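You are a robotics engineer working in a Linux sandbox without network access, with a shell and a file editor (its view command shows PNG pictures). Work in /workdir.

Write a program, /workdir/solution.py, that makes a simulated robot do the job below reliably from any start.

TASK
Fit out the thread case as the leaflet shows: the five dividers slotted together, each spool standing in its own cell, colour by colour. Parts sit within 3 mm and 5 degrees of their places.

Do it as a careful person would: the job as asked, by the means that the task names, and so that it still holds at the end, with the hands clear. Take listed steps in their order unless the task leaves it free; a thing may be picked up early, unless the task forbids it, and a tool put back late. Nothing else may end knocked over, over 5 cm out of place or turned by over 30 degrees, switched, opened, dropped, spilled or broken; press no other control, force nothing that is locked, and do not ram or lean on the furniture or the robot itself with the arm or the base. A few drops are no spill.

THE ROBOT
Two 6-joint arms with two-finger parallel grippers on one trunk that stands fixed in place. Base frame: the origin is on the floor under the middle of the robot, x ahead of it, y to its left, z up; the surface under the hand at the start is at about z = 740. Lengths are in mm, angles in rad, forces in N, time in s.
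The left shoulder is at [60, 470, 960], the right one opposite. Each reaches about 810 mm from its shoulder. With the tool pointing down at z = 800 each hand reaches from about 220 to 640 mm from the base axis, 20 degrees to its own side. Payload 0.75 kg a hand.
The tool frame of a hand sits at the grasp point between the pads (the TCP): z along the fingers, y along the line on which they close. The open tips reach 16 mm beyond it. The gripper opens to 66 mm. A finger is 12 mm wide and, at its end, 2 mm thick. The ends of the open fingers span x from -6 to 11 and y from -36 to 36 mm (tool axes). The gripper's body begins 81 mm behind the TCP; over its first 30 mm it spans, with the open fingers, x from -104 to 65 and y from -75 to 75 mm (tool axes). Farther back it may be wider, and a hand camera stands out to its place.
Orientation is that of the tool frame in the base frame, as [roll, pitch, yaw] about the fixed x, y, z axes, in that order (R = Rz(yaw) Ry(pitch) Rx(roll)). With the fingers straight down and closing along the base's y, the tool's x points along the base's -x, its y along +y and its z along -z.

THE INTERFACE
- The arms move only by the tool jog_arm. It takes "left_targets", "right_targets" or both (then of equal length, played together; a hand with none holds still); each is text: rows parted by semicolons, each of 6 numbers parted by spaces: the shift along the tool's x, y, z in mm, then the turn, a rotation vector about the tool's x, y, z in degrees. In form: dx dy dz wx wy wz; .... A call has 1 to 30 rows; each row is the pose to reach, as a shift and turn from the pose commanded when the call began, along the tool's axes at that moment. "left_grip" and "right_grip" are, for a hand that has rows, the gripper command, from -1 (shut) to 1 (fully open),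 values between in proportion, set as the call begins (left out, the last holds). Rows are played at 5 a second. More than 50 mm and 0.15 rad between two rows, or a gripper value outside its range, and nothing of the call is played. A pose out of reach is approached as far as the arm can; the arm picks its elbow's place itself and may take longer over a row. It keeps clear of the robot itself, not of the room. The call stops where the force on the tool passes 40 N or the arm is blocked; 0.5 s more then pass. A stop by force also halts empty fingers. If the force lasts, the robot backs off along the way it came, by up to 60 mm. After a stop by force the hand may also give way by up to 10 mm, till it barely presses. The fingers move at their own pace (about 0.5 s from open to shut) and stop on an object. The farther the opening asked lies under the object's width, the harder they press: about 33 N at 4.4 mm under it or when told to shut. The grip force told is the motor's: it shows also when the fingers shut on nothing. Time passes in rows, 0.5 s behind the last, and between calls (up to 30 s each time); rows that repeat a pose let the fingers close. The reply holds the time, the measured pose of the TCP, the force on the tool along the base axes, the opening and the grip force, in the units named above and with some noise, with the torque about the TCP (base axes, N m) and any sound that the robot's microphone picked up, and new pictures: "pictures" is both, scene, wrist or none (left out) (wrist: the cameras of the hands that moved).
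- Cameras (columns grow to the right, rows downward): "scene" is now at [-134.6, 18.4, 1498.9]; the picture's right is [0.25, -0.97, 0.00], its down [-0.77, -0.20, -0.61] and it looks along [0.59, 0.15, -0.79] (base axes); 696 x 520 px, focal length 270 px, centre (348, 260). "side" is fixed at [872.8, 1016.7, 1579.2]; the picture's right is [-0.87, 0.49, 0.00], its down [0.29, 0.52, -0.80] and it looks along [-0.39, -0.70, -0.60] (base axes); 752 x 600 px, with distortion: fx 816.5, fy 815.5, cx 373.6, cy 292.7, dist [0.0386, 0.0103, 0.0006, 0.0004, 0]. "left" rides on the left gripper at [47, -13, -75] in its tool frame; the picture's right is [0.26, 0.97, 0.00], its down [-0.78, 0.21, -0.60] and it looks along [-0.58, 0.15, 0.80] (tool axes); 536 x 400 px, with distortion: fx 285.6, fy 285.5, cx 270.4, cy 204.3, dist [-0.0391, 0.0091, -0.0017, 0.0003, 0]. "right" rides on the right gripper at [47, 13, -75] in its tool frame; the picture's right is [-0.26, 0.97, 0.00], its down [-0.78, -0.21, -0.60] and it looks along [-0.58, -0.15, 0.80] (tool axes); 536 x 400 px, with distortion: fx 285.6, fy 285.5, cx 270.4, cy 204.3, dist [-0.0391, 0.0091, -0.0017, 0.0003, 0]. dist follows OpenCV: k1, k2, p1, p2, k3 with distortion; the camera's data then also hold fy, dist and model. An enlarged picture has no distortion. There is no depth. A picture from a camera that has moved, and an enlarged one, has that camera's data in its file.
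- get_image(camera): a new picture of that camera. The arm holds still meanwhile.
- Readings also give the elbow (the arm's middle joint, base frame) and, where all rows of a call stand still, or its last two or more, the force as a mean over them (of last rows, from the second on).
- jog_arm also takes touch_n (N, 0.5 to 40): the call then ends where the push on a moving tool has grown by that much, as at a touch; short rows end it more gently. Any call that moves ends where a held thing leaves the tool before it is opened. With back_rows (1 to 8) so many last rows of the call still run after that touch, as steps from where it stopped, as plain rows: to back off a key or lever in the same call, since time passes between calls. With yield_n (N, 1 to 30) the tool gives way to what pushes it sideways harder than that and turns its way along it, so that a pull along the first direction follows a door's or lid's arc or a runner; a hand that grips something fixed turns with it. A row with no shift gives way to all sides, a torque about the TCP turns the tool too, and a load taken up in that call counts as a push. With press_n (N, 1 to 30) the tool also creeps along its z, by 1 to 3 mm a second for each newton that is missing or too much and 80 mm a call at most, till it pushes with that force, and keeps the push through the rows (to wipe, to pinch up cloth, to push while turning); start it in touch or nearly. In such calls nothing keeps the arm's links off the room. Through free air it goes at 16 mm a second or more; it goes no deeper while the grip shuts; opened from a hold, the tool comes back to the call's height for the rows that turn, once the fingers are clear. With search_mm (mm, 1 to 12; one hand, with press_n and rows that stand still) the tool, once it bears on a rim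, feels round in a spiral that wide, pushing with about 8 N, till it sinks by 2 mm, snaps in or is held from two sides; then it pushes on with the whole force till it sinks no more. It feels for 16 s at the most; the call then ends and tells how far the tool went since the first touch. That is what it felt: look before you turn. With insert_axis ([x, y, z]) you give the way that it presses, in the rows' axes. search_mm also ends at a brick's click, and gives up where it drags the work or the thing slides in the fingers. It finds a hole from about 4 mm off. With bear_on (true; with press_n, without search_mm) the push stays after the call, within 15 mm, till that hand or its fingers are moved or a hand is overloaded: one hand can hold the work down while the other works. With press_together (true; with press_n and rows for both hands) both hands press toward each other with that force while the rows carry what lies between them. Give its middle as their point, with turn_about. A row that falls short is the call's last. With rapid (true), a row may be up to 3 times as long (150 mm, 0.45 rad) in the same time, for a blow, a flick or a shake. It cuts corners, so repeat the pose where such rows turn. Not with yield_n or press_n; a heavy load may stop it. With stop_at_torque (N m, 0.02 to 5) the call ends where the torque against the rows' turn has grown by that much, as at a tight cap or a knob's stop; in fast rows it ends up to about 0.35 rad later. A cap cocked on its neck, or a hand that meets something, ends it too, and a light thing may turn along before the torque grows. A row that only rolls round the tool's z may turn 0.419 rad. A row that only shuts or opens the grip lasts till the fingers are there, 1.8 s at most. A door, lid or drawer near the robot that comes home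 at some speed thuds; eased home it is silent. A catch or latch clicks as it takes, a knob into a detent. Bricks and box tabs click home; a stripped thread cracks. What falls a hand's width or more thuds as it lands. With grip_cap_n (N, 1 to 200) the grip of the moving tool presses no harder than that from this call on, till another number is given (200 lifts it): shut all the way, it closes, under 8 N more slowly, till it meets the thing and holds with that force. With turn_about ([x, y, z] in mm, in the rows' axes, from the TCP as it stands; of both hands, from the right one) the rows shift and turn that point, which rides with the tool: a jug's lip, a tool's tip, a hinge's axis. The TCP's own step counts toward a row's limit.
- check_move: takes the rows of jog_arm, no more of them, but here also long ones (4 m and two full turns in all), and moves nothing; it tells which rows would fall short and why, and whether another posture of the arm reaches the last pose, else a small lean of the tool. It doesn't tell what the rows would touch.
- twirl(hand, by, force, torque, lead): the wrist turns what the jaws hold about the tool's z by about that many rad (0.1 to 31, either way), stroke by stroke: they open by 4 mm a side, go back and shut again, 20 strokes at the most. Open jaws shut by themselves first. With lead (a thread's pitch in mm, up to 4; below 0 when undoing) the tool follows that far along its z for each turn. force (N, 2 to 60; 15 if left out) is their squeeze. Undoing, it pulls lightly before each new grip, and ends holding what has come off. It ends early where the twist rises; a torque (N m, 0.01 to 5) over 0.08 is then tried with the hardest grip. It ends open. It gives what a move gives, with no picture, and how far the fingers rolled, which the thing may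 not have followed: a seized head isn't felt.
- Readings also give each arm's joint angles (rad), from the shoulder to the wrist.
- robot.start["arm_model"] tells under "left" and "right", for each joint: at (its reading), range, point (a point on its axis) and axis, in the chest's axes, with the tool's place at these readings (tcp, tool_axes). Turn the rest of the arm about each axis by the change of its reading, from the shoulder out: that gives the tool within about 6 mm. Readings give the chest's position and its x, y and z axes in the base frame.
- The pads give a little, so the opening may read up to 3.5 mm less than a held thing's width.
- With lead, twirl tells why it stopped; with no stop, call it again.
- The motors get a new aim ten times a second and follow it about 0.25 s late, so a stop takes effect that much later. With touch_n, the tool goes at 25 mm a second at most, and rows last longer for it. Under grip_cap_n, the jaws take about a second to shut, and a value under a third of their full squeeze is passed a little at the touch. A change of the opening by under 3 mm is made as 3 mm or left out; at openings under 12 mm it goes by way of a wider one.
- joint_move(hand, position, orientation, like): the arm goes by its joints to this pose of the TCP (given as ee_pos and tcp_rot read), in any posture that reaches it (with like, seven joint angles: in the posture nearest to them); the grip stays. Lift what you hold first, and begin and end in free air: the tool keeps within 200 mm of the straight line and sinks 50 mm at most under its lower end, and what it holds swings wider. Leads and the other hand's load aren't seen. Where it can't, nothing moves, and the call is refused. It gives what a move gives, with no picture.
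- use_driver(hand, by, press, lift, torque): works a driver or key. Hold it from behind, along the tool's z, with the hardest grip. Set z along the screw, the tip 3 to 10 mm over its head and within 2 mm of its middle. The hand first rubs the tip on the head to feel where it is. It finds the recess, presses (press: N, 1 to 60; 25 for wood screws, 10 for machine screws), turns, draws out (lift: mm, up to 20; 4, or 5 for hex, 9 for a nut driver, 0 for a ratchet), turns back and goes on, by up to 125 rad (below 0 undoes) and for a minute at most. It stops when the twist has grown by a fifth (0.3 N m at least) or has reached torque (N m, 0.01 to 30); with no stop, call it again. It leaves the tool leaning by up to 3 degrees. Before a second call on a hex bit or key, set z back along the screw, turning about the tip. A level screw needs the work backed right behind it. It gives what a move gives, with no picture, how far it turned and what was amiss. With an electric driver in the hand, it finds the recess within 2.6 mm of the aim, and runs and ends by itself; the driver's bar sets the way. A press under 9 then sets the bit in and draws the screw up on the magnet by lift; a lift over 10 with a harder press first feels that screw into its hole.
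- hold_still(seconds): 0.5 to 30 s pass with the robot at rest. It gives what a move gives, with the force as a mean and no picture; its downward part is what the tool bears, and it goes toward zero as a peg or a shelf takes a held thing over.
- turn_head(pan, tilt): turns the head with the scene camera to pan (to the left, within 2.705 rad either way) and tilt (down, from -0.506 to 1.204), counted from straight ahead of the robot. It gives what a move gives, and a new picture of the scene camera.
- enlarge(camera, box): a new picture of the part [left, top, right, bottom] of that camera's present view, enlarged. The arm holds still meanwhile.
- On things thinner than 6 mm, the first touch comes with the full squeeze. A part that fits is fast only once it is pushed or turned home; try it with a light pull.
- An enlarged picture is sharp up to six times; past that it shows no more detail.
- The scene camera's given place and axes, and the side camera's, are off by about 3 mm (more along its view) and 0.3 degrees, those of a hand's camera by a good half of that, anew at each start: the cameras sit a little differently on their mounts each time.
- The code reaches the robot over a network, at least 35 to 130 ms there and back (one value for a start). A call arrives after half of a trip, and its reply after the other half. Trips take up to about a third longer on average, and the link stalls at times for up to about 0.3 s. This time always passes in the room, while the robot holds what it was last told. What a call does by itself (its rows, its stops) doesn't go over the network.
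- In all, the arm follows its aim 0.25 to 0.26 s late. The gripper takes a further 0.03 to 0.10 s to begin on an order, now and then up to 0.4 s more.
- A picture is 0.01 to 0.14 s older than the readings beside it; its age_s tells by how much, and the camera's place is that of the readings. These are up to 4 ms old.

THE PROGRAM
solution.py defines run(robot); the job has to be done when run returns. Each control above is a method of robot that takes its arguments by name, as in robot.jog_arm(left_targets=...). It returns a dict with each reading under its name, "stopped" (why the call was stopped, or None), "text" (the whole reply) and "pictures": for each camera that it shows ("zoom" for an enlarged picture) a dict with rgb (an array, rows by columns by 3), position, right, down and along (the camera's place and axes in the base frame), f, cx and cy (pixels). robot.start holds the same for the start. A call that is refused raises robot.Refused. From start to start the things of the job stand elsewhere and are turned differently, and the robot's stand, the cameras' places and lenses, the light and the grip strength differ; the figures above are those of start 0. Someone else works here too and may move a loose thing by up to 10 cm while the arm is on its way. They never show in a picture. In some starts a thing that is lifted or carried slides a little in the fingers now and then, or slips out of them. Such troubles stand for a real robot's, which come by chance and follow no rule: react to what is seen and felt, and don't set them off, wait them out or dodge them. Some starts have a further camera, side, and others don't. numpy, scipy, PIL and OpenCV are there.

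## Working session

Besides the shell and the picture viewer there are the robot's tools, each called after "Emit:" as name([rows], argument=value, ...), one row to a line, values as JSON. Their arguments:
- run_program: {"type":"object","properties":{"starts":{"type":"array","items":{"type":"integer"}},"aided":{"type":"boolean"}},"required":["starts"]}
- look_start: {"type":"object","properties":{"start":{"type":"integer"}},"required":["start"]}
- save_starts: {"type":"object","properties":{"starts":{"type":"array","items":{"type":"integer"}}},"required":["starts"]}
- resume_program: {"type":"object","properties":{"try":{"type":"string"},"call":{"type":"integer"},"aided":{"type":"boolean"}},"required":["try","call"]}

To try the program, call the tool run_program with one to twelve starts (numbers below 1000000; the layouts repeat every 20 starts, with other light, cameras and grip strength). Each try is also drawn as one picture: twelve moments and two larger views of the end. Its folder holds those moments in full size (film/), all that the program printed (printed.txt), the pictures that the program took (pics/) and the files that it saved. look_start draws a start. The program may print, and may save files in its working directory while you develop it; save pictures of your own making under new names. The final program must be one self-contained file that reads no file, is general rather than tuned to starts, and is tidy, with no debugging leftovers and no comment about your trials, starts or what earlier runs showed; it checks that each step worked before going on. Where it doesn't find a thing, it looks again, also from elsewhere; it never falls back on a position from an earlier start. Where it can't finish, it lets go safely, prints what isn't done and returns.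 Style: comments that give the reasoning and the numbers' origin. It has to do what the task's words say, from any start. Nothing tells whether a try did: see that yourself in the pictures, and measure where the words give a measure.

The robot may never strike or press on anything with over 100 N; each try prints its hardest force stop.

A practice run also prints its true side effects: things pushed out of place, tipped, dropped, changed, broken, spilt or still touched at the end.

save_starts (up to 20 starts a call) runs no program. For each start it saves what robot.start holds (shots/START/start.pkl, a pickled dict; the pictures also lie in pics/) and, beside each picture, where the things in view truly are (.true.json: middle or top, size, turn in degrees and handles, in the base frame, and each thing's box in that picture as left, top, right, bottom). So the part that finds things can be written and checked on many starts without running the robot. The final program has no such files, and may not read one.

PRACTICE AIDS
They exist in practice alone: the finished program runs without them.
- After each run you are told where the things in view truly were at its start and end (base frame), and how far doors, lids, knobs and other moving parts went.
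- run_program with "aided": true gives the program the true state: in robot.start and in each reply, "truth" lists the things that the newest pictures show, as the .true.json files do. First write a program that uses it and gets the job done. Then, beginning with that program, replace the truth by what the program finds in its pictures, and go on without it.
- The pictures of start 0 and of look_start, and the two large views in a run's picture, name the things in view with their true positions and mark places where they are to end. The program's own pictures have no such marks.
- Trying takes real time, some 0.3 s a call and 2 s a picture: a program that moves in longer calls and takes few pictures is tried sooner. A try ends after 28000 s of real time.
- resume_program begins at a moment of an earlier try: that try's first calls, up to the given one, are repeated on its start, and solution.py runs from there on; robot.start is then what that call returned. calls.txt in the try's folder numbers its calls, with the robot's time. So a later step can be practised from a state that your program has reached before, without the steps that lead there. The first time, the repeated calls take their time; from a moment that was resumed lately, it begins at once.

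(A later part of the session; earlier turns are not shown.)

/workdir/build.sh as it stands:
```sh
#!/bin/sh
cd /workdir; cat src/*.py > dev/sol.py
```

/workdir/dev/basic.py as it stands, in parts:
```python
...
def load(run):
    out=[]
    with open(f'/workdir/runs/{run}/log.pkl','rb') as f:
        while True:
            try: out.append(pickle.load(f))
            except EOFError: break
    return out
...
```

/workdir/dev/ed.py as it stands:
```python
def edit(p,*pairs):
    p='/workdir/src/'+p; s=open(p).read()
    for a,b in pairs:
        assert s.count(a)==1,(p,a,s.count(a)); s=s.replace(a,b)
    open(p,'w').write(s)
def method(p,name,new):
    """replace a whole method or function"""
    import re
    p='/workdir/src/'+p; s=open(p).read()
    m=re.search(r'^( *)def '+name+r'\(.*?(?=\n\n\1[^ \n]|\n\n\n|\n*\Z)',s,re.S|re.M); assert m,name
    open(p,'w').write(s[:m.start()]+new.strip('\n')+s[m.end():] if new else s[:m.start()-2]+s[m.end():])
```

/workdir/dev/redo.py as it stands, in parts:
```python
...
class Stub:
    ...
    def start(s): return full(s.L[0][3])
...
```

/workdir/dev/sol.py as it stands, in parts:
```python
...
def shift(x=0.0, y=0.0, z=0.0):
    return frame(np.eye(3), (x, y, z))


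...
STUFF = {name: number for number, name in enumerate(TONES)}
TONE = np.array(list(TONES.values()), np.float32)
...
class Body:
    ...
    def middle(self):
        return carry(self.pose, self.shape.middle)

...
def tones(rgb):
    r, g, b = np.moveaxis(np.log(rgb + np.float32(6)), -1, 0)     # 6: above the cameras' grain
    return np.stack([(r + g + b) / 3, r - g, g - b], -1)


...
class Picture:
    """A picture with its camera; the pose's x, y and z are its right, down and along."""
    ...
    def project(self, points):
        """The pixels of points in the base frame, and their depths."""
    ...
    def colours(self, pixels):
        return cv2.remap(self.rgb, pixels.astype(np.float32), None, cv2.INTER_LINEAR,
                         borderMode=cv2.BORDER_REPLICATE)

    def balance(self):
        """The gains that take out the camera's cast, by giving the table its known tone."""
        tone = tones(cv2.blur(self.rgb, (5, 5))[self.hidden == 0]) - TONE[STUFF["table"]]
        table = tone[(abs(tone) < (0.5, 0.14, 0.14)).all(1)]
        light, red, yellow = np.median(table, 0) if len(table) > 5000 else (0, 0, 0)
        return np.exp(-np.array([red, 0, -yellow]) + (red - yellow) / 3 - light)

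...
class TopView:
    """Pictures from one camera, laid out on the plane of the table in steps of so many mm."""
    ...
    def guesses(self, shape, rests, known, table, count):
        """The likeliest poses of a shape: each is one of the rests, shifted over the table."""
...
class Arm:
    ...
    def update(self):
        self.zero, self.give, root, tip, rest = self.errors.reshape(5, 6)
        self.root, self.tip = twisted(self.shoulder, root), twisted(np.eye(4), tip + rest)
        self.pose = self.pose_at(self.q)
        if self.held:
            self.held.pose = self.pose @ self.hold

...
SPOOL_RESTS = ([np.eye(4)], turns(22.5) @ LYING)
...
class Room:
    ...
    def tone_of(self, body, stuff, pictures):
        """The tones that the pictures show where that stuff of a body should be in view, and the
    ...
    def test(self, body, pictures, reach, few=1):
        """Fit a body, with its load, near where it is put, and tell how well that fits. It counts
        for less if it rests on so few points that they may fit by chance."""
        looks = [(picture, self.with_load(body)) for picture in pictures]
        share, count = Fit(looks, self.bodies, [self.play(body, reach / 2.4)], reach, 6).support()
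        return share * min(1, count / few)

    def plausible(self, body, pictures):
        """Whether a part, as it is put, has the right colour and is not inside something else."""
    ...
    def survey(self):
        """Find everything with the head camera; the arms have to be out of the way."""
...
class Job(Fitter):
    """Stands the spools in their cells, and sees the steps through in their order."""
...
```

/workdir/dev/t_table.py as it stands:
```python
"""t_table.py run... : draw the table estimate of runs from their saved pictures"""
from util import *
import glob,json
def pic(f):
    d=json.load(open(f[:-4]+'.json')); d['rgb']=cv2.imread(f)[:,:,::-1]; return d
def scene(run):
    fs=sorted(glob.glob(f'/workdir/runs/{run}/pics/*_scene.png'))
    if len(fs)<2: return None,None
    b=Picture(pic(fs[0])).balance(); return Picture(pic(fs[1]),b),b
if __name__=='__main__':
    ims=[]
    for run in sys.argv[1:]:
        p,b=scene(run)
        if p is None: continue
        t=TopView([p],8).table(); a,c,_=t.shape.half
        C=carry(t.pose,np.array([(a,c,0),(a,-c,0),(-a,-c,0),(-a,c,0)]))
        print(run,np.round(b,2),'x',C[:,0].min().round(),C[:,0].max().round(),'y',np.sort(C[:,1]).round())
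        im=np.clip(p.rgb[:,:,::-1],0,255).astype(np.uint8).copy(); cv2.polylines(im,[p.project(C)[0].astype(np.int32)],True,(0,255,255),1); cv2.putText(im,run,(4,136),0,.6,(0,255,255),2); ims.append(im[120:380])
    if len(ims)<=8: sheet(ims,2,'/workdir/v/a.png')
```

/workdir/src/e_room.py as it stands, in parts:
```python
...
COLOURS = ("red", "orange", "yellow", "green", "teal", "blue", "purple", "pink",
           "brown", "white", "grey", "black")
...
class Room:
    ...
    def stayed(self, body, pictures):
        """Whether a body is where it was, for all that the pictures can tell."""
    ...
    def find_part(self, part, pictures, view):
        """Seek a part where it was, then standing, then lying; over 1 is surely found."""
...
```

Emit:
run_program(starts=[510,511,512,513,514,515,516,517,518,519])

```text
start 510: the program ran to its end; ended at 1172 s after 853 calls; force stops 0; side effects: none; picture: runs/025_start510/film.png
truly, at the start (base frame, mm): thread case middle [377.0, -7.0, 761.0], turned -174.0 degrees; long divider middle [306.0, 387.0, 763.0], turned -1.0 degrees; long divider middle [304.0, 243.0, 763.0], turned -1.0 degrees; short divider middle [305.0, 351.0, 763.0], turned -1.0 degrees; short divider middle [305.0, 315.0, 763.0], turned -1.0 degrees; short divider middle [304.0, 279.0, 763.0], turned -1.0 degrees; cotton spool middle [383.0, -256.0, 778.0], turned -88.0 degrees; cotton spool middle [249.0, -329.0, 778.0], turned -88.0 degrees; cotton spool middle [455.0, -152.0, 778.0], turned -108.0 degrees; cotton spool middle [315.0, -259.0, 778.0], turned -88.0 degrees; cotton spool middle [542.0, -314.0, 757.0], turned 103.0 degrees; cotton spool middle [216.0, -110.0, 757.0], turned -168.0 degrees; cotton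 spool middle [317.0, -327.0, 778.0], turned -88.0 degrees; cotton spool middle [451.0, -254.0, 778.0], turned -88.0 degrees; cotton spool middle [313.0, -191.0, 778.0], turned -88.0 degrees; cotton spool middle [381.0, -188.0, 778.0], turned -88.0 degrees
truly, at the end (base frame, mm): thread case middle [377.0, -3.0, 761.0], turned -175.0 degrees; long divider middle [375.0, 14.0, 767.0], turned -175.0 degrees; long divider middle [380.0, -38.0, 767.0], turned 5.0 degrees; short divider middle [326.0, -16.0, 767.0], turned -85.0 degrees; short divider middle [378.0, -13.0, 767.0], turned -85.0 degrees; short divider middle [430.0, -8.0, 767.0], turned -85.0 degrees; cotton spool middle [461.0, -58.0, 782.0], turned -3.0 degrees; cotton spool middle [409.0, -61.0, 782.0], turned 80.0 degrees; cotton spool middle [356.0, -67.0, 782.0], turned -84.0 degrees; cotton spool middle [305.0, -71.0, 782.0], turned 16.0 degrees; cotton spool middle [455.0, -6.0, 782.0], turned -113.0 degrees; cotton spool middle [404.0, -11.0, 782.0], turned -78.0 degrees; cotton spool middle [352.0, -15.0, 782.0], turned 37.0 degrees; cotton spool middle [299.0, -20.0, 782.0], turned 166.0 degrees; cotton spool middle [451.0, 46.0, 782.0], turned 26.0 degrees; cotton spool middle [399.0, 42.0, 782.0], turned 27.0 degrees
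While trying to stand the red spool in its cell: the red spool is not where it was expected
While trying to stand the grey spool in its cell: the right arm was stopped (stopped in row 10 (right hand): the held thing left the tool; the commanded pose is now the measured one)
While trying to stand the grey spool in its cell: the right arm was stopped (stopped in row 6 (right hand): the held thing left the tool; the commanded pose is now the measured one)

start 511: the program ran to its end; ended at 930 s after 712 calls; force stops 0; side effects: none; picture: runs/025_start511/film.png
truly, at the start (base frame, mm): thread case middle [393.0, 34.0, 761.0], turned -167.0 degrees; long divider middle [451.0, 431.0, 763.0], turned -18.0 degrees; long divider middle [405.0, 294.0, 763.0], turned -18.0 degrees; short divider middle [439.0, 397.0, 763.0], turned -18.0 degrees; short divider middle [428.0, 362.0, 763.0], turned -18.0 degrees; short divider middle [417.0, 328.0, 763.0], turned -18.0 degrees; cotton spool middle [461.0, -255.0, 778.0], turned 133.0 degrees; cotton spool middle [315.0, -354.0, 778.0], turned -156.0 degrees; cotton spool middle [496.0, -187.0, 778.0], turned -84.0 degrees; cotton spool middle [368.0, -268.0, 778.0], turned -84.0 degrees; cotton spool middle [676.0, -256.0, 770.0], turned -53.0 degrees; cotton spool middle [298.0, -181.0, 778.0], turned -68.0 degrees; cotton spool middle [375.0, -336.0, 778.0], turned -84.0 degrees; cotton spool middle [539.0, -251.0, 778.0], turned 172.0 degrees; cotton spool middle [361.0, -200.0, 778.0], turned -84.0 degrees; cotton spool middle [429.0, -193.0, 778.0], turned -84.0 degrees
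truly, at the end (base frame, mm): thread case middle [385.0, 49.0, 761.0], turned -167.0 degrees; long divider middle [381.0, 65.0, 767.0], turned 13.0 degrees; long divider middle [393.0, 15.0, 767.0], turned 13.0 degrees; short divider middle [336.0, 29.0, 767.0], turned -77.0 degrees; short divider middle [387.0, 40.0, 767.0], turned -77.0 degrees; short divider middle [438.0, 51.0, 767.0], turned -77.0 degrees; cotton spool middle [475.0, 6.0, 782.0], turned -115.0 degrees; cotton spool middle [423.0, -5.0, 782.0], turned -54.0 degrees; cotton spool middle [374.0, -16.0, 782.0], turned 48.0 degrees; cotton spool middle [322.0, -29.0, 782.0], turned 127.0 degrees; cotton spool middle [462.0, 57.0, 782.0], turned -11.0 degrees; cotton spool middle [412.0, 46.0, 782.0], turned 35.0 degrees; cotton spool middle [361.0, 34.0, 782.0], turned 38.0 degrees; cotton spool middle [312.0, 23.0, 782.0], turned -76.0 degrees; cotton spool middle [452.0, 108.0, 782.0], turned -141.0 degrees; cotton spool middle [402.0, 97.0, 782.0], turned 47.0 degrees

start 512: the program ran to its end; ended at 1209 s after 839 calls; force stops 0; side effects: none; picture: runs/025_start512/film.png
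truly, at the start (base frame, mm): thread case middle [431.0, 97.0, 761.0], turned 80.0 degrees; long divider middle [417.0, 478.0, 763.0], turned 7.0 degrees; long divider middle [433.0, 335.0, 763.0], turned 7.0 degrees; short divider middle [421.0, 442.0, 763.0], turned 7.0 degrees; short divider middle [425.0, 406.0, 763.0], turned 7.0 degrees; short divider middle [429.0, 371.0, 763.0], turned 7.0 degrees; cotton spool middle [484.0, -193.0, 778.0], turned -86.0 degrees; cotton spool middle [338.0, -265.0, 778.0], turned 50.0 degrees; cotton spool middle [583.0, -113.0, 778.0], turned -31.0 degrees; cotton spool middle [417.0, -198.0, 778.0], turned -86.0 degrees; cotton spool middle [663.0, -232.0, 770.0], turned -180.0 degrees; cotton spool middle [324.0, -136.0, 778.0], turned 113.0 degrees; cotton spool middle [424.0, -287.0, 778.0], turned 172.0 degrees; cotton spool middle [552.0, -188.0, 778.0], turned -86.0 degrees; cotton spool middle [412.0, -130.0, 778.0], turned -86.0 degrees; cotton spool middle [480.0, -125.0, 778.0], turned -86.0 degrees
truly, at the end (base frame, mm): thread case middle [424.0, 102.0, 761.0], turned 80.0 degrees; long divider middle [390.0, 109.0, 767.0], turned -100.0 degrees; long divider middle [441.0, 99.0, 767.0], turned -100.0 degrees; short divider middle [424.0, 156.0, 767.0], turned -10.0 degrees; short divider middle [416.0, 104.0, 767.0], turned -10.0 degrees; short divider middle [406.0, 53.0, 767.0], turned -10.0 degrees; cotton spool middle [349.0, 37.0, 782.0], turned -7.0 degrees; cotton spool middle [360.0, 87.0, 782.0], turned 150.0 degrees; cotton spool middle [369.0, 140.0, 782.0], turned 20.0 degrees; cotton spool middle [378.0, 191.0, 782.0], turned -117.0 degrees; cotton spool middle [401.0, 28.0, 782.0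], turned -170.0 degrees; cotton spool middle [411.0, 78.0, 782.0], turned 33.0 degrees; cotton spool middle [420.0, 130.0, 782.0], turned 141.0 degrees; cotton spool middle [429.0, 180.0, 782.0], turned -26.0 degrees; cotton spool middle [454.0, 19.0, 782.0], turned 4.0 degrees; cotton spool middle [461.0, 68.0, 782.0], turned -27.0 degrees

start 513: the program ran to its end; ended at 1281 s after 911 calls; force stops 0; side effects: none; picture: runs/025_start513/film.png
truly, at the start (base frame, mm): thread case middle [343.0, -86.0, 761.0], turned -8.0 degrees; long divider middle [426.0, 314.0, 763.0], turned -35.0 degrees; long divider middle [345.0, 196.0, 763.0], turned -35.0 degrees; short divider middle [406.0, 285.0, 763.0], turned -35.0 degrees; short divider middle [386.0, 255.0, 763.0], turned -35.0 degrees; short divider middle [365.0, 225.0, 763.0], turned -35.0 degrees; cotton spool middle [384.0, -350.0, 778.0], turned -90.0 degrees; cotton spool middle [220.0, -507.0, 757.0], turned 5.0 degrees; cotton spool middle [540.0, -309.0, 757.0], turned 79.0 degrees; cotton spool middle [316.0, -350.0, 778.0], turned -90.0 degrees; cotton spool middle [544.0, -384.0, 770.0], turned -89.0 degrees; cotton spool middle [248.0, -282.0, 778.0], turned -90.0 degrees; cotton spool middle [316.0, -418.0, 778.0], turned -90.0 degrees; cotton spool middle [448.0, -386.0, 778.0], turned -2.0 degrees; cotton spool middle [316.0, -282.0, 778.0], turned -90.0 degrees; cotton spool middle [384.0, -282.0, 778.0], turned -90.0 degrees
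truly, at the end (base frame, mm): thread case middle [370.0, -81.0, 761.0], turned -8.0 degrees; long divider middle [375.0, -47.0, 767.0], turned -8.0 degrees; long divider middle [368.0, -98.0, 767.0], turned -8.0 degrees; short divider middle [320.0, -65.0, 767.0], turned -98.0 degrees; short divider middle [372.0, -72.0, 767.0], turned -98.0 degrees; short divider middle [423.0, -79.0, 767.0], turned -98.0 degrees; cotton spool middle [301.0, -11.0, 782.0], turned 102.0 degrees; cotton spool middle [353.0, -18.0, 782.0], turned 15.0 degrees; cotton spool middle [404.0, -25.0, 782.0], turned 112.0 degrees; cotton spool middle [456.0, -33.0, 782.0], turned 21.0 degrees; cotton spool middle [295.0, -62.0, 782.0], turned -37.0 degrees; cotton spool middle [347.0, -68.0, 782.0], turned 161.0 degrees; cotton spool middle [397.0, -77.0, 782.0], turned 133.0 degrees; cotton spool middle [449.0, -83.0, 782.0], turned -171.0 degrees; cotton spool middle [289.0, -112.0, 782.0], turned -8.0 degrees; cotton spool middle [339.0, -121.0, 782.0], turned 102.0 degrees
While trying to stand the pink spool in its cell: the right arm was stopped (stopped in row 19 (right hand): the held thing left the tool; the commanded pose is now the measured one)

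start 514: the program ran to its end; ended at 997 s after 766 calls; force stops 0; side effects: none; picture: runs/025_start514/film.png
truly, at the start (base frame, mm): thread case middle [513.0, -46.0, 761.0], turned -179.0 degrees; long divider middle [512.0, 324.0, 763.0], turned -18.0 degrees; long divider middle [468.0, 187.0, 763.0], turned -18.0 degrees; short divider middle [501.0, 289.0, 763.0], turned -18.0 degrees; short divider middle [490.0, 255.0, 763.0], turned -18.0 degrees; short divider middle [479.0, 221.0, 763.0], turned -18.0 degrees; cotton spool middle [484.0, -350.0, 778.0], turned -90.0 degrees; cotton spool middle [323.0, -421.0, 778.0], turned -136.0 degrees; cotton spool middle [543.0, -247.0, 778.0], turned 129.0 degrees; cotton spool middle [416.0, -350.0, 778.0], turned -90.0 degrees; cotton spool middle [740.0, -302.0, 770.0], turned 7.0 degrees; cotton spool middle [348.0, -282.0, 778.0], turned -90.0 degrees; cotton spool middle [416.0, -418.0, 778.0], turned -90.0 degrees; cotton spool middle [552.0, -350.0, 778.0], turned -90.0 degrees; cotton spool middle [416.0, -282.0, 778.0], turned -90.0 degrees; cotton spool middle [484.0, -282.0, 778.0], turned -90.0 degrees
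truly, at the end (base frame, mm): thread case middle [477.0, -36.0, 761.0], turned -170.0 degrees; long divider middle [473.0, -19.0, 767.0], turned 10.0 degrees; long divider middle [483.0, -70.0, 767.0], turned 10.0 degrees; short divider middle [427.0, -53.0, 767.0], turned -80.0 degrees; short divider middle [478.0, -44.0, 767.0], turned -80.0 degrees; short divider middle [529.0, -35.0, 767.0], turned -80.0 degrees; cotton spool middle [565.0, -81.0, 782.0], turned 40.0 degrees; cotton spool middle [513.0, -91.0, 782.0], turned -16.0 degrees; cotton spool middle [461.0, -100.0, 782.0], turned -111.0 degrees; cotton spool middle [410.0, -110.0, 782.0], turned 10.0 degrees; cotton spool middle [555.0, -30.0, 782.0], turned 78.0 degrees; cotton spool middle [504.0, -42.0, 782.0], turned 30.0 degrees; cotton spool middle [453.0, -50.0, 782.0], turned 81.0 degrees; cotton spool middle [401.0, -58.0, 782.0], turned 170.0 degrees; cotton spool middle [546.0, 21.0, 782.0], turned -69.0 degrees; cotton spool middle [495.0, 12.0, 782.0], turned 50.0 degrees

start 515: the program ran to its end; ended at 1063 s after 760 calls; force stops 0; side effects: none; picture: runs/025_start515/film.png
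truly, at the start (base frame, mm): thread case middle [392.0, -45.0, 761.0], turned -174.0 degrees; long divider middle [424.0, 351.0, 763.0], turned 4.0 degrees; long divider middle [435.0, 207.0, 763.0], turned 4.0 degrees; short divider middle [427.0, 315.0, 763.0], turned 4.0 degrees; short divider middle [429.0, 279.0, 763.0], turned 4.0 degrees; short divider middle [432.0, 243.0, 763.0], turned 4.0 degrees; cotton spool middle [434.0, -306.0, 778.0], turned -91.0 degrees; cotton spool middle [213.0, -367.0, 757.0], turned 81.0 degrees; cotton spool middle [535.0, -216.0, 778.0], turned -24.0 degrees; cotton spool middle [366.0, -305.0, 778.0], turned -91.0 degrees; cotton spool middle [501.0, -375.0, 778.0], turned -91.0 degrees; cotton spool middle [273.0, -203.0, 778.0], turned -129.0 degrees; cotton spool middle [365.0, -373.0, 778.0], turned -91.0 degrees; cotton spool middle [510.0, -283.0, 778.0], turned -92.0 degrees; cotton spool middle [367.0, -237.0, 778.0], turned -91.0 degrees; cotton spool middle [435.0, -238.0, 778.0], turned -91.0 degrees
truly, at the end (base frame, mm): thread case middle [388.0, -31.0, 761.0], turned -174.0 degrees; long divider middle [386.0, -14.0, 767.0], turned 6.0 degrees; long divider middle [392.0, -66.0, 767.0], turned 6.0 degrees; short divider middle [337.0, -45.0, 767.0], turned -84.0 degrees; short divider middle [389.0, -40.0, 767.0], turned -84.0 degrees; short divider middle [441.0, -35.0, 767.0], turned -84.0 degrees; cotton spool middle [472.0, -84.0, 782.0], turned 25.0 degrees; cotton spool middle [420.0, -90.0, 782.0], turned -27.0 degrees; cotton spool middle [367.0, -94.0, 782.0], turned -1.0 degrees; cotton spool middle [316.0, -98.0, 782.0], turned 114.0 degrees; cotton spool middle [466.0, -32.0, 782.0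], turned 65.0 degrees; cotton spool middle [415.0, -38.0, 782.0], turned -43.0 degrees; cotton spool middle [363.0, -43.0, 782.0], turned 85.0 degrees; cotton spool middle [312.0, -48.0, 782.0], turned 32.0 degrees; cotton spool middle [460.0, 20.0, 782.0], turned 25.0 degrees; cotton spool middle [409.0, 15.0, 782.0], turned 25.0 degrees

start 516: the program ran to its end; ended at 1046 s after 754 calls; force stops 0; side effects: none; picture: runs/025_start516/film.png
truly, at the start (base frame, mm): thread case middle [370.0, -17.0, 761.0], turned 31.0 degrees; long divider middle [357.0, 341.0, 763.0], turned -18.0 degrees; long divider middle [312.0, 204.0, 763.0], turned -18.0 degrees; short divider middle [345.0, 307.0, 763.0], turned -18.0 degrees; short divider middle [334.0, 273.0, 763.0], turned -18.0 degrees; short divider middle [323.0, 239.0, 763.0], turned -18.0 degrees; cotton spool middle [380.0, -303.0, 778.0], turned -93.0 degrees; cotton spool middle [241.0, -365.0, 778.0], turned -93.0 degrees; cotton spool middle [451.0, -238.0, 778.0], turned -93.0 degrees; cotton spool middle [312.0, -300.0, 778.0], turned -93.0 degrees; cotton spool middle [605.0, -352.0, 770.0], turned 4.0 degrees; cotton spool middle [215.0, -226.0, 778.0], turned -12.0 degrees; cotton spool middle [309.0, -368.0, 778.0], turned -93.0 degrees; cotton spool middle [447.0, -306.0, 778.0], turned -93.0 degrees; cotton spool middle [315.0, -232.0, 778.0], turned -93.0 degrees; cotton spool middle [383.0, -235.0, 778.0], turned -93.0 degrees
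truly, at the end (base frame, mm): thread case middle [372.0, -21.0, 761.0], turned 31.0 degrees; long divider middle [354.0, 9.0, 767.0], turned -149.0 degrees; long divider middle [380.0, -36.0, 767.0], turned 31.0 degrees; short divider middle [367.0, -14.0, 767.0], turned -59.0 degrees; short divider middle [323.0, -40.0, 767.0], turned -59.0 degrees; short divider middle [411.0, 14.0, 767.0], turned -59.0 degrees; cotton spool middle [273.0, -10.0, 782.0], turned 139.0 degrees; cotton spool middle [318.0, 18.0, 782.0], turned 109.0 degrees; cotton spool middle [362.0, 45.0, 782.0], turned 39.0 degrees; cotton spool middle [406.0, 72.0, 782.0], turned -152.0 degrees; cotton spool middle [301.0, -53.0, 782.0], turned -154.0 degrees; cotton spool middle [345.0, -28.0, 782.0], turned -11.0 degrees; cotton spool middle [389.0, 1.0, 782.0], turned 59.0 degrees; cotton spool middle [433.0, 28.0, 782.0], turned 59.0 degrees; cotton spool middle [327.0, -96.0, 782.0], turned -51.0 degrees; cotton spool middle [371.0, -71.0, 782.0], turned 59.0 degrees

start 517: the program ran to its end; ended at 899 s after 677 calls; force stops 0; side effects: none; picture: runs/025_start517/film.png
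truly, at the start (base frame, mm): thread case middle [372.0, 8.0, 761.0], turned 23.0 degrees; long divider middle [391.0, 350.0, 763.0], turned -13.0 degrees; long divider middle [359.0, 210.0, 763.0], turned -13.0 degrees; short divider middle [383.0, 315.0, 763.0], turned -13.0 degrees; short divider middle [375.0, 280.0, 763.0], turned -13.0 degrees; short divider middle [367.0, 245.0, 763.0], turned -13.0 degrees; cotton spool middle [382.0, -306.0, 778.0], turned -90.0 degrees; cotton spool middle [235.0, -400.0, 778.0], turned 104.0 degrees; cotton spool middle [473.0, -210.0, 778.0], turned 74.0 degrees; cotton spool middle [314.0, -306.0, 778.0], turned -90.0 degrees; cotton spool middle [450.0, -374.0, 778.0], turned -90.0 degrees; cotton spool middle [225.0, -203.0, 778.0], turned -36.0 degrees; cotton spool middle [314.0, -374.0, 778.0], turned -90.0 degrees; cotton spool middle [460.0, -297.0, 778.0], turned 17.0 degrees; cotton spool middle [314.0, -238.0, 778.0], turned -90.0 degrees; cotton spool middle [382.0, -238.0, 778.0], turned -90.0 degrees
truly, at the end (base frame, mm): thread case middle [408.0, 8.0, 761.0], turned 13.0 degrees; long divider middle [400.0, 42.0, 767.0], turned -167.0 degrees; long divider middle [412.0, -8.0, 767.0], turned -167.0 degrees; short divider middle [355.0, 5.0, 767.0], turned -77.0 degrees; short divider middle [406.0, 17.0, 767.0], turned -77.0 degrees; short divider middle [457.0, 29.0, 767.0], turned -77.0 degrees; cotton spool middle [317.0, 49.0, 782.0], turned 33.0 degrees; cotton spool middle [370.0, 62.0, 782.0], turned 37.0 degrees; cotton spool middle [420.0, 74.0, 782.0], turned -173.0 degrees; cotton spool middle [470.0, 86.0, 782.0], turned 33.0 degrees; cotton spool middle [331.0, 0.0, 782.0], turned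 83.0 degrees; cotton spool middle [381.0, 11.0, 782.0], turned -143.0 degrees; cotton spool middle [432.0, 23.0, 782.0], turned 40.0 degrees; cotton spool middle [482.0, 34.0, 782.0], turned 150.0 degrees; cotton spool middle [343.0, -52.0, 782.0], turned 33.0 degrees; cotton spool middle [393.0, -39.0, 782.0], turned 123.0 degrees

start 518: the program ran to its end; ended at 1154 s after 778 calls; force stops 0; side effects: none; picture: runs/025_start518/film.png
truly, at the start (base frame, mm): thread case middle [445.0, 21.0, 761.0], turned -93.0 degrees; long divider middle [463.0, 361.0, 763.0], turned -12.0 degrees; long divider middle [432.0, 220.0, 763.0], turned -12.0 degrees; short divider middle [455.0, 326.0, 763.0], turned -12.0 degrees; short divider middle [447.0, 291.0, 763.0], turned -12.0 degrees; short divider middle [440.0, 255.0, 763.0], turned -12.0 degrees; cotton spool middle [434.0, -250.0, 778.0], turned -90.0 degrees; cotton spool middle [298.0, -318.0, 778.0], turned -90.0 degrees; cotton spool middle [590.0, -165.0, 757.0], turned -95.0 degrees; cotton spool middle [366.0, -250.0, 778.0], turned -90.0 degrees; cotton spool middle [697.0, -245.0, 770.0], turned 126.0 degrees; cotton spool middle [289.0, -152.0, 778.0], turned 24.0 degrees; cotton spool middle [393.0, -309.0, 778.0], turned -141.0 degrees; cotton spool middle [502.0, -250.0, 778.0], turned -90.0 degrees; cotton spool middle [366.0, -182.0, 778.0], turned -90.0 degrees; cotton spool middle [434.0, -182.0, 778.0], turned -90.0 degrees
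truly, at the end (base frame, mm): thread case middle [430.0, 27.0, 761.0], turned -94.0 degrees; long divider middle [413.0, 28.0, 767.0], turned -94.0 degrees; long divider middle [465.0, 24.0, 767.0], turned -94.0 degrees; short divider middle [443.0, 78.0, 767.0], turned -4.0 degrees; short divider middle [439.0, 26.0, 767.0], turned -4.0 degrees; short divider middle [436.0, -25.0, 767.0], turned -4.0 degrees; cotton spool middle [497.0, 101.0, 782.0], turned 6.0 degrees; cotton spool middle [493.0, 48.0, 782.0], turned 6.0 degrees; cotton spool middle [491.0, -4.0, 782.0], turned 26.0 degrees; cotton spool middle [486.0, -56.0, 782.0], turned 6.0 degrees; cotton spool middle [445.0, 105.0, 782.0], turned 152.0 degrees; cotton spool middle [441.0, 53.0, 782.0], turned 109.0 degrees; cotton spool middle [436.0, 1.0, 782.0], turned -45.0 degrees; cotton spool middle [433.0, -51.0, 782.0], turned 17.0 degrees; cotton spool middle [393.0, 107.0, 782.0], turned 27.0 degrees; cotton spool middle [390.0, 57.0, 782.0], turned 8.0 degrees
While trying to slot in long divider 1: the case is not where it was expected
While trying to stand the yellow spool in its cell: the right arm was stopped (stopped in row 14 (right hand): the held thing left the tool; the commanded pose is now the measured one)

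start 519: the program ran to its end; ended at 2145 s after 1161 calls; force stops 0; side effects: none; picture: runs/025_start519/film.png
truly, at the start (base frame, mm): thread case middle [363.0, 41.0, 761.0], turned 138.0 degrees; long divider middle [408.0, 433.0, 763.0], turned -7.0 degrees; long divider middle [390.0, 290.0, 763.0], turned -7.0 degrees; short divider middle [404.0, 397.0, 763.0], turned -7.0 degrees; short divider middle [399.0, 362.0, 763.0], turned -7.0 degrees; short divider middle [395.0, 326.0, 763.0], turned -7.0 degrees; cotton spool middle [384.0, -250.0, 778.0], turned -90.0 degrees; cotton spool middle [248.0, -318.0, 778.0], turned -90.0 degrees; cotton spool middle [455.0, -158.0, 778.0], turned 77.0 degrees; cotton spool middle [316.0, -250.0, 778.0], turned -90.0 degrees; cotton spool middle [567.0, -302.0, 770.0], turned 121.0 degrees; cotton spool middle [227.0, -176.0, 778.0], turned -169.0 degrees; cotton spool middle [316.0, -318.0, 778.0], turned -90.0 degrees; cotton spool middle [452.0, -250.0, 778.0], turned -90.0 degrees; cotton spool middle [316.0, -182.0, 778.0], turned -90.0 degrees; cotton spool middle [384.0, -182.0, 778.0], turned -90.0 degrees
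truly, at the end (base frame, mm): thread case middle [363.0, 41.0, 761.0], turned 138.0 degrees; long divider middle [375.0, 54.0, 767.0], turned -42.0 degrees; long divider middle [340.0, 15.0, 767.0], turned 138.0 degrees; short divider middle [357.0, 35.0, 767.0], turned -132.0 degrees; short divider middle [396.0, 0.0, 767.0], turned -132.0 degrees; short divider middle [318.0, 70.0, 767.0], turned 48.0 degrees; cotton spool middle [381.0, -57.0, 782.0], turned -22.0 degrees; cotton spool middle [341.0, -21.0, 782.0], turned -121.0 degrees; cotton spool middle [303.0, 14.0, 782.0], turned -125.0 degrees; cotton spool middle [264.0, 47.0, 782.0], turned 158.0 degrees; cotton spool middle [415.0, -17.0, 782.0], turned 157.0 degrees; cotton spool middle [376.0, 17.0, 782.0], turned -161.0 degrees; cotton spool middle [338.0, 53.0, 782.0], turned 58.0 degrees; cotton spool middle [298.0, 87.0, 782.0], turned 68.0 degrees; cotton spool middle [450.0, 21.0, 782.0], turned 57.0 degrees; cotton spool middle [384.0, -182.0, 778.0], turned -90.0 degrees
While trying to slot in long divider 1: the left arm cannot reach that far
While trying to slot in short divider 3: the left hand is not where it was expected
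While trying to stand the teal spool in its cell: the right arm was stopped (stopped in row 7 (right hand): the held thing left the tool; the commanded pose is now the measured one)
While trying to stand the white spool in its cell: the white spool is not to be found
While trying to stand the white spool in its cell: the white spool is not to be found
While trying to stand the white spool in its cell: the white spool is not to be found
While trying to stand the white spool in its cell: the white spool is not to be found
While trying to stand the white spool in its cell: the white spool is not to be found
While trying to stand the white spool in its cell: the white spool is not to be found
While trying to stand the white spool in its cell: the white spool is not to be found
While trying to stand the white spool in its cell: the white spool is not to be found
While trying to stand the white spool in its cell: the white spool is not to be found
While trying to stand the white spool in its cell: the white spool is not to be found
Not done: stand the white spool in its cell; stand the grey spool in its cell; stand the black spool in its cell; check the case
```

```bash
cd /workdir
sed -n '/def find_spools/,/def level_camera/p' src/e_room.py; ls runs/025_start519/pics/*.png | sed 's/.*\///;s/.png//' | sort -n | tail -42 | tr '\n' ' '
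```

```text
    def find_spools(self, pictures):
        view = TopView(pictures, 4)
        # The strong colours come first, so that they are out of the way for the others.
        white, grey = (self.spools[COLOURS.index(colour)] for colour in ("white", "grey"))
        lost = [spool for spool in self.spools if not self.stayed(spool, pictures)]
        for spool in sorted(lost, key=lambda spool: spool in (white, grey)):
            self.find_part(spool, pictures, view)
        # White and grey differ in brightness alone; the brightest parts read 5.0 and 4.55.
        light = [self.tone_of(spool, spool.shape.stuff[1], pictures)[0][:, 0]
                 if spool.pose is not None else () for spool in (white, grey)]
        light = [np.percentile(part, 85) if len(part) > 50 else 4.8 for part in light]
        if light[1] > light[0] + 0.05 and white in lost and grey in lost:
            white.pose, white.on, grey.pose, grey.on = grey.pose, grey.on, white.pose, white.on

    def level_camera(self, pictures):
1144_zoom 1146_right 1147_zoom 1152_left 1153_zoom 1155_left 1156_zoom 1159_right 1160_zoom 1162_right 1163_zoom 1169_left 1170_zoom 1172_left 1173_zoom 1178_zoom 1179_zoom 1180_zoom 1182_right 1183_zoom 1185_right 1186_zoom 1190_left 1191_zoom 1193_left 1194_zoom 1197_right 1198_zoom 1200_right 1201_zoom 1205_left 1206_zoom 1208_left 1209_zoom 1213_right 1214_zoom 1216_right 1217_zoom 1221_left 1222_zoom 1224_left 1225_zoom 
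```

```bash
cd /workdir; rm -f v/*.png; python3 - <<'E'
import cv2,glob,numpy as np
d='runs/025_start519/pics/'
z=sorted(glob.glob(d+'0??_zoom.png'))[1].split('/')[-1][:-4]
ims=[]
for n in (z,'1179_zoom','1200_right'):
    im=cv2.resize(cv2.imread(d+n+'.png'),(480,360)); cv2.putText(im,n,(4,16),0,.6,(0,255,255),2); ims.append(im)
cv2.imwrite('v/a.png',np.hstack(ims))
E
```

```text
(no output)
```

View /workdir/v/a.png

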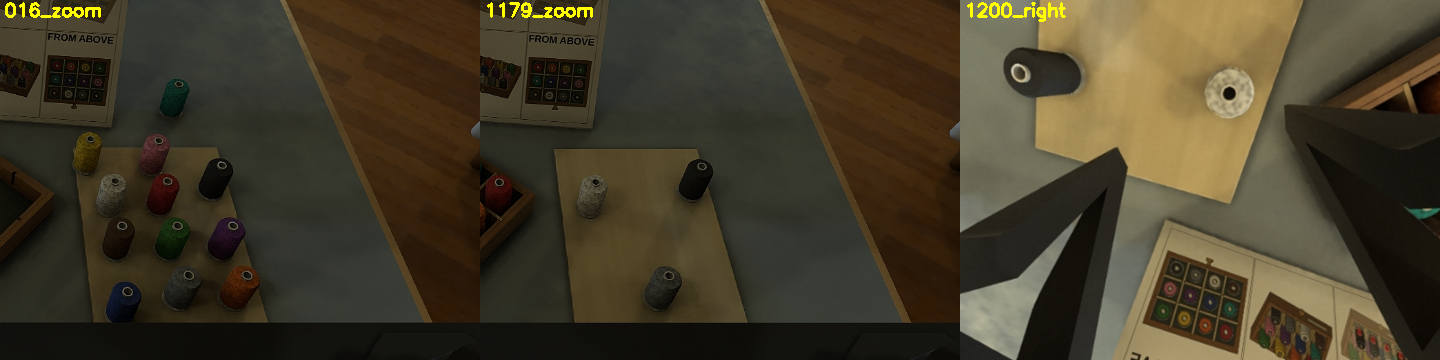

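```bash
cd /workdir; cd dev; python3 - <<'E'
from t_table import *
d='/workdir/runs/025_start519/pics/'
for f in sorted(glob.glob(d+'0??_scene.png'))+[d+'000_left.png',d+'000_right.png']:
    p=Picture(pic(f)); print(f[-13:],p.balance().round(2),np.percentile(tones(p.rgb)[...,0],(10,50,90)).round(2))
p,b=scene('025_start519'); p.rgb/=b
print('table',np.median(tones(p.colours(p.project([(x,y,740) for x in (650,750) for y in (-450,400,500)])[0][None])[0]),0))
for c in ('scene','left','right'):
    v={}
    for f in glob.glob(f'/workdir/runs/*/pics/000_{c}.png'):
        k=int(f.split('start')[1].split('/')[0])
        if k not in v: p=Picture(pic(f)); v[k]=(round(float(np.median(tones(p.rgb)[...,0])),2),round(float(np.log(p.balance()).mean()),2),k)
    v=sorted(v.values()); print(c,len(v),v[:4],v[len(v)//2],v[-3:])
E
ls ../shots | wc -l; ls ../shots/0 ../shots/0/pics
```

```text
000_scene.png [1.32 1.26 1.26] [3.03 3.84 4.29]
014_scene.png [1.32 1.32 1.3 ] [3.02 3.82 4.38]
/000_left.png [0.84 0.83 0.87] [3.21 4.16 4.95]
000_right.png [0.87 0.86 0.85] [3.21 4.36 4.84]
table [ 4.34 -0.04  0.13]
scene 124 [(3.84, 0.24, 519), (4.14, 0.17, 137), (4.16, 0.08, 38), (4.17, 0.2, 501)] (4.35, 0.08, 310) [(4.58, -0.03, 300), (4.61, -0.09, 22), (4.64, -0.11, 312)]
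left 124 [(4.04, 0.0, 307), (4.05, -0.16, 217), (4.05, -0.08, 510), (4.05, -0.02, 17)] (4.31, -0.19, 503) [(4.66, -0.21, 300), (4.67, -0.33, 504), (4.8, -0.31, 84)]
right 124 [(4.22, 0.05, 145), (4.23, -0.01, 102), (4.23, 0.02, 400), (4.24, -0.04, 151)] (4.42, -0.05, 34) [(4.66, -0.37, 130), (4.66, -0.31, 219), (4.67, -0.2, 507)]
20
../shots/0:
pics
start.pkl

../shots/0/pics:
000_left.json
000_left.png
000_left.true.json
000_right.json
000_right.png
000_right.true.json
000_scene.json
000_scene.png
000_scene.true.json
000_side.json
000_side.png
000_side.true.json
```

Emit:
save_starts(starts=[1000,1001,1002,1003,1004,1005,1006,1007,1008,1009,1010,1011,1012,1013,1014,1015,1016,1017,1018,1019])

```text
shots/1000: start.pkl, pics/000_scene.true.json, pics/000_right.true.json, pics/000_left.true.json, pics/000_side.true.json
shots/1001: start.pkl, pics/000_scene.true.json, pics/000_right.true.json, pics/000_left.true.json, pics/000_side.true.json
shots/1002: start.pkl, pics/000_scene.true.json, pics/000_right.true.json, pics/000_left.true.json, pics/000_side.true.json
shots/1003: start.pkl, pics/000_scene.true.json, pics/000_right.true.json, pics/000_left.true.json, pics/000_side.true.json
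shots/1004: start.pkl, pics/000_scene.true.json, pics/000_right.true.json, pics/000_left.true.json, pics/000_side.true.json
shots/1005: start.pkl, pics/000_scene.true.json, pics/000_right.true.json, pics/000_left.true.json, pics/000_side.true.json
shots/1006: start.pkl, pics/000_scene.true.json, pics/000_right.true.json, pics/000_left.true.json, pics/000_side.true.json
shots/1007: start.pkl, pics/000_scene.true.json, pics/000_right.true.json, pics/000_left.true.json, pics/000_side.true.json
shots/1008: start.pkl, pics/000_scene.true.json, pics/000_right.true.json, pics/000_left.true.json, pics/000_side.true.json
shots/1009: start.pkl, pics/000_scene.true.json, pics/000_right.true.json, pics/000_left.true.json, pics/000_side.true.json
shots/1010: start.pkl, pics/000_scene.true.json, pics/000_right.true.json, pics/000_left.true.json, pics/000_side.true.json
shots/1011: start.pkl, pics/000_scene.true.json, pics/000_right.true.json, pics/000_left.true.json, pics/000_side.true.json
shots/1012: start.pkl, pics/000_scene.true.json, pics/000_right.true.json, pics/000_left.true.json, pics/000_side.true.json
shots/1013: start.pkl, pics/000_scene.true.json, pics/000_right.true.json, pics/000_left.true.json, pics/000_side.true.json
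shots/1014: start.pkl, pics/000_scene.true.json, pics/000_right.true.json, pics/000_left.true.json, pics/000_side.true.json
shots/1015: start.pkl, pics/000_scene.true.json, pics/000_right.true.json, pics/000_left.true.json, pics/000_side.true.json
shots/1016: start.pkl, pics/000_scene.true.json, pics/000_right.true.json, pics/000_left.true.json, pics/000_side.true.json
shots/1017: start.pkl, pics/000_scene.true.json, pics/000_right.true.json, pics/000_left.true.json, pics/000_side.true.json
shots/1018: start.pkl, pics/000_scene.true.json, pics/000_right.true.json, pics/000_left.true.json, pics/000_side.true.json
shots/1019: start.pkl, pics/000_scene.true.json, pics/000_right.true.json, pics/000_left.true.json, pics/000_side.true.json
```

```bash
cd /workdir; rm -rf shots/10??; cd dev; cat > t_survey.py <<'E'
"""t_survey.py run... : redo the first survey from a run's saved pictures"""
from t_table import *
class Bot:
    class Refused(Exception): pass
    def __init__(s,run):
        s.d=d=f'/workdir/runs/{run}/pics/'; s.start=dict(pickle.load(open('/workdir/shots/0/start.pkl','rb')))
        s.start['pictures']={c:{**s.start['pictures'][c],'rgb':pic(d+f'000_{c}.png')['rgb']} for c in ('scene','left','right')}
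        s.files=[f for f in sorted(glob.glob(d+'*.png'),key=s.num) if s.num(f)]
    def num(s,f): return int(f.split('/')[-1].split('_')[0])
    def turn_head(s,**k): return {'pictures':{'scene':pic(s.files.pop(0))}}
    def enlarge(s,**k): return {'pictures':{'zoom':pic(s.files.pop(0))}}
def first(run):
    J=Job(Bot(run)); P=[]
    for a in J.arms: a.q=a.rest; a.update()
    z=J.zoom; J.zoom=lambda *a:(P.append(z(*a)),P[-1])[1]; J.survey(); return J,P
def light(J,s,P):
    t=J.tone_of(s,s.shape.stuff[1],P)[0] if s.pose is not None else ()
    return '%.2f'%np.percentile(t[:,0],85) if len(t) else '-'
if __name__=='__main__':
    for run in sys.argv[1:]:
        J,P=first(run)
        print(run[9:],*[s.name[:5]+' '+('MISSING' if s.pose is None else '%.0f,%.0f %s'%(*s.middle[:2],light(J,s,P[:3]))) for i,s in enumerate(J.spools) if i>8 or s.pose is None],flush=True)
E
python3 t_survey.py 025_start519 020_start319; python3 - <<'E'
from t_survey import *
for run in ('025_start519','020_start319'):
    J,P=first(run)
    pts=[(x,y,740) for x,y in ((300,-500),(600,-500),(550,-60),(250,200),(600,250),(800,500))]
    print('table scene',tones(J.scene.colours(J.scene.project(pts)[0][None])[0])[:,0].round(2),'zoom',tones(P[1].colours(P[1].project(pts[:3])[0][None])[0])[:,0].round(2))
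    print(*[s.name[:3]+' %.2f'%(np.median(J.tone_of(s,s.shape.stuff[1],P[:3])[0][:,0])-TONE[s.shape.stuff[1],0]) for s in J.spools if s.pose is not None])
E
```

```text
519 white MISSING grey  380,-181 4.63 black 244,-249 4.04
319 white 379,-181 5.02 grey  243,-249 4.48 black 405,-325 3.67
table scene [4.49 4.47 4.51 4.39 4.54 4.59] zoom [4.35 4.3  4.27]
red -0.65 ora -0.69 yel -0.55 gre -0.63 tea -0.66 blu -0.62 pur -0.64 pin -0.40 bro -0.55 gre 0.01 bla 0.44
table scene [4.85 4.84 4.77 4.75 4.87 4.89] zoom [4.75 4.69 4.67]
red -0.07 ora -0.18 yel -0.01 gre -0.08 tea -0.13 blu -0.08 pur -0.15 pin 0.05 bro 0.02 whi -0.04 gre -0.08 bla 0.08
```

```bash
cd /workdir; cd dev; cat > t_light.py <<'E'
from t_survey import *
for run in sys.argv[1:]:
    try: J,P=first(run)
    except Exception as e: print('#',run,repr(e)); continue
    L=lambda s:J.tone_of(s,s.shape.stuff[1],P[:3])[0][:,0] if s.pose is not None else np.zeros(0)
    d=np.median(np.concatenate([L(s)-TONE[s.shape.stuff[1],0] for s in J.spools[:8]]))
    print(run[9:],'%.2f'%d,*['%.2f %.2f %.0f %.0f'%(*np.percentile(L(s),(50,85)),*s.middle[:2]) if len(L(s)) else 'nan nan nan nan' for s in J.spools[9:]],sum(s.pose is None for s in J.spools),flush=True)
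E
R=($(ls ../runs | grep -E '^0(18|19|20|21|22|23|25)')); n=${#R[@]}; (timeout 570 python3 t_light.py ${R[@]:0:n/2} > /tmp/l1.txt &); timeout 570 python3 t_light.py ${R[@]:n/2} > /tmp/l2.txt; sleep 8; cat /tmp/l1.txt /tmp/l2.txt > light_old.txt; grep '#' light_old.txt; python3 - <<'E'
import numpy as np
A=np.loadtxt('light_old.txt'); print(len(A),np.sort(A[:,1])[[0,1,2,3,len(A)//2,-3,-2,-1]])
A=A[A[:,0]!=519]
for n,c in (('white',2),('grey',6),('black',10)):
  for k in (0,1):
    B=A[np.isfinite(A[:,c])]; p=np.polyfit(B[:,1],B[:,c+k],1); r=B[:,c+k]-np.polyval(p,B[:,1])
    print(n,(50,85)[k],len(B),p.round(2),'raw',B[:,c+k].min(),B[:,c+k].max(),'res',r.min().round(2),r.max().round(2),r.std().round(2))
E
```

```text
60 [-0.6  -0.31 -0.26 -0.22 -0.06  0.11  0.23  0.23]
white 50 59 [0.93 4.83] raw 4.51 5.03 res -0.07 0.12 0.04
white 85 59 [0.89 5.06] raw 4.79 5.23 res -0.06 0.13 0.04
grey 50 58 [0.79 4.35] raw 4.05 4.68 res -0.12 0.29 0.08
grey 85 58 [0.75 4.54] raw 4.24 4.74 res -0.15 0.16 0.07
black 50 59 [0.84 3.4 ] raw 3.08 3.57 res -0.21 0.15 0.09
black 85 59 [0.9  3.63] raw 3.32 3.8 res -0.14 0.12 0.06
```

```bash
cd /workdir/dev; python3 - <<'E'
from ed import *
edit('e_room.py',('''        view = TopView(pictures, 4)
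        # The strong colours come first, so that they are out of the way for the others.
        white, grey = (self.spools[COLOURS.index(colour)] for colour in ("white", "grey"))
        lost = [spool for spool in self.spools if not self.stayed(spool, pictures)]
        for spool in sorted(lost, key=lambda spool: spool in (white, grey)):
            self.find_part(spool, pictures, view)
''','''        """The strong colours come first. They are then out of the way for the dull ones, and show
        how bright thread looks in this light, which is what tells those apart."""
        brown, black, white, grey = (self.spools[COLOURS.index(colour)]
                                     for colour in ("brown", "black", "white", "grey"))
        dull = [brown, black, white, grey]
        strong = [spool for spool in self.spools if spool not in dull]
        lost = [spool for spool in self.spools if not self.stayed(spool, pictures)]
        for group in (strong, dull):
            view = TopView(pictures, 4)
            for spool in (spool for spool in group if spool in lost):
                self.find_part(spool, pictures, view)
            if group is strong and self.home is None:
                self.expose(strong, pictures)
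'''),('''    def find_spools(self, pictures):
''','''    def expose(self, spools, pictures):
        """Scale the head camera's pictures so that these spools have their known brightness."""
        threads = [(spool, spool.shape.stuff[1]) for spool in spools if spool.pose is not None]
        lack = [TONE[stuff, 0] - self.tone_of(spool, stuff, pictures)[0][:, 0]
                for spool, stuff in threads]
        gain = float(np.exp(np.median(np.concatenate([[0], *lack]))))
        self.balance["scene"] *= gain
        for picture in pictures:
            picture.rgb *= gain

    def find_spools(self, pictures):
'''))
E
cd ..; ./build.sh; cd dev; python3 t_survey.py 025_start519 020_start319; python3 - <<'E'
from t_table import *
for c in ('scene','left','right'):
    v={}
    for f in glob.glob(f'/workdir/runs/*/pics/000_{c}.png'):
        k=int(f.split('start')[1].split('/')[0])
        if k not in v: v[k]=round(float(np.percentile(tones(cv2.blur(Picture(pic(f)).rgb,(5,5)))[...,0],90))-4.6,2)
    v=sorted(v.values()); print(c,v[:5],v[len(v)//2],v[-4:])
E
```

```text
519 white 381,-181 5.21 grey  MISSING black 407,-325 3.58
319 white 379,-181 5.09 grey  243,-249 4.54 black 405,-325 3.73
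scene [-0.35, 0.01, 0.05, 0.06, 0.07] 0.27 [0.56, 0.57, 0.59, 0.6]
left [0.14, 0.16, 0.18, 0.18, 0.18] 0.35 [0.56, 0.58, 0.6, 0.6]
right [0.04, 0.04, 0.06, 0.08, 0.08] 0.26 [0.44, 0.47, 0.54, 0.56]
```

```bash
cd /workdir/dev; python3 - <<'E'
from t_survey import *
J,P=first('025_start519'); P=P[:3]; g=J.spools[10]; print(J.balance['scene'],J.spools[8].middle)
G=TopView(P,4).guesses(g.shape,SPOOL_RESTS[0],J.bodies,J.table,12); print([tuple(p[:2,3].astype(int).tolist()) for p in G])
g.pose=shift(244,-249,748); print(J.test(g,P,8),J.plausible(g,P),np.median(J.tone_of(g,g.shape.stuff[1],P)[0],0))
print('board',np.median(J.tone_of(J.board,STUFF['board'],P)[0],0),'black',np.median(J.tone_of(J.spools[11],STUFF['black'],P)[0],0))
J,P=first('020_start319'); P=P[:3]; g=J.spools[10];print(J.test(g,P,8),np.median(J.tone_of(g,g.shape.stuff[1],P)[0],0),'board',np.median(J.tone_of(J.board,STUFF['board'],P)[0],0))
E
```

```text
[2.41 2.31 2.3 ] [ 241.05 -267.37  765.91]
[(252, -252), (356, -116), (320, -96), (296, -76), (316, -92), (472, -124), (432, -112), (448, -96), (480, -60), (480, -80), (316, -184), (408, 164)]
0.8518518518518519 False [4.41 0.07 0.21]
board [4.64 0.22 0.57] black [3.33 0.11 0.29]
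0.896 [4.37 0.01 0.16] board [4.63 0.14 0.46]
```

```bash
cd /workdir; cd dev; cat > t_sat.py <<'E'
from t_survey import *
E0=Job.expose
def E(J,spools,P):
    E0(J,spools,P); J.T=np.array([(np.median(J.tone_of(s,s.shape.stuff[1],P)[0],0),TONE[s.shape.stuff[1]]) for s in spools if s.pose is not None])
    o,e=(J.T[:,k,1:]-J.T[:,k,1:].mean(0) for k in (0,1)); J.sat=(o*e).sum()/(e*e).sum()
Job.expose=E
for run in sys.argv[1:]:
    J,P=first(run); b=J.spools[8]
    if '519' in run: b.pose=shift(313,-181,748)
    print(run[9:],'gain %.2f sat %.2f'%(J.balance['scene'].mean(),J.sat),'cast',(J.T[:,0]-J.sat*J.T[:,1]).mean(0)[1:].round(2),'brown',np.median(J.tone_of(b,STUFF['brown'],P[:3])[0],0).round(2),flush=True)
E
R=($(sort -k2 -g light_old.txt | awk '{print $1}' | sed -n '1,5p;29,31p;57,60p' | while read k; do ls ../runs | grep "start$k$" | head -1; done)); (python3 t_sat.py ${R[@]:0:6} > /tmp/a.txt &); python3 t_sat.py ${R[@]:6} > /tmp/b.txt; sleep 6; cat /tmp/a.txt /tmp/b.txt
```

```text
519 gain 2.34 sat 1.29 cast [0.   0.02] brown [3.68 0.49 0.64]
302 gain 1.35 sat 1.07 cast [-0.01  0.02] brown [3.72 0.37 0.5 ]
514 gain 1.35 sat 1.08 cast [-0.    0.03] brown [3.72 0.4  0.52]
316 gain 1.30 sat 1.04 cast [-0.    0.02] brown [3.87 0.35 0.44]
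434 gain 1.32 sat 1.07 cast [-0.02  0.02] brown [3.75 0.37 0.48]
203 gain 1.23 sat 1.05 cast [0.01 0.07] brown [3.73 0.4  0.57]
428 gain 1.13 sat 1.03 cast [-0.01  0.05] brown [3.74 0.35 0.48]
219 gain 1.04 sat 1.00 cast [-0.01  0.04] brown [3.8  0.36 0.49]
313 gain 0.92 sat 0.99 cast [0.   0.05] brown [3.78 0.36 0.47]
509 gain 0.91 sat 0.95 cast [-0.05 -0.08] brown [3.76 0.29 0.33]
413 gain 0.81 sat 0.96 cast [-0.05 -0.03] brown [3.8  0.29 0.38]
413 gain 0.81 sat 0.96 cast [-0.05 -0.03] brown [3.8  0.29 0.38]
```

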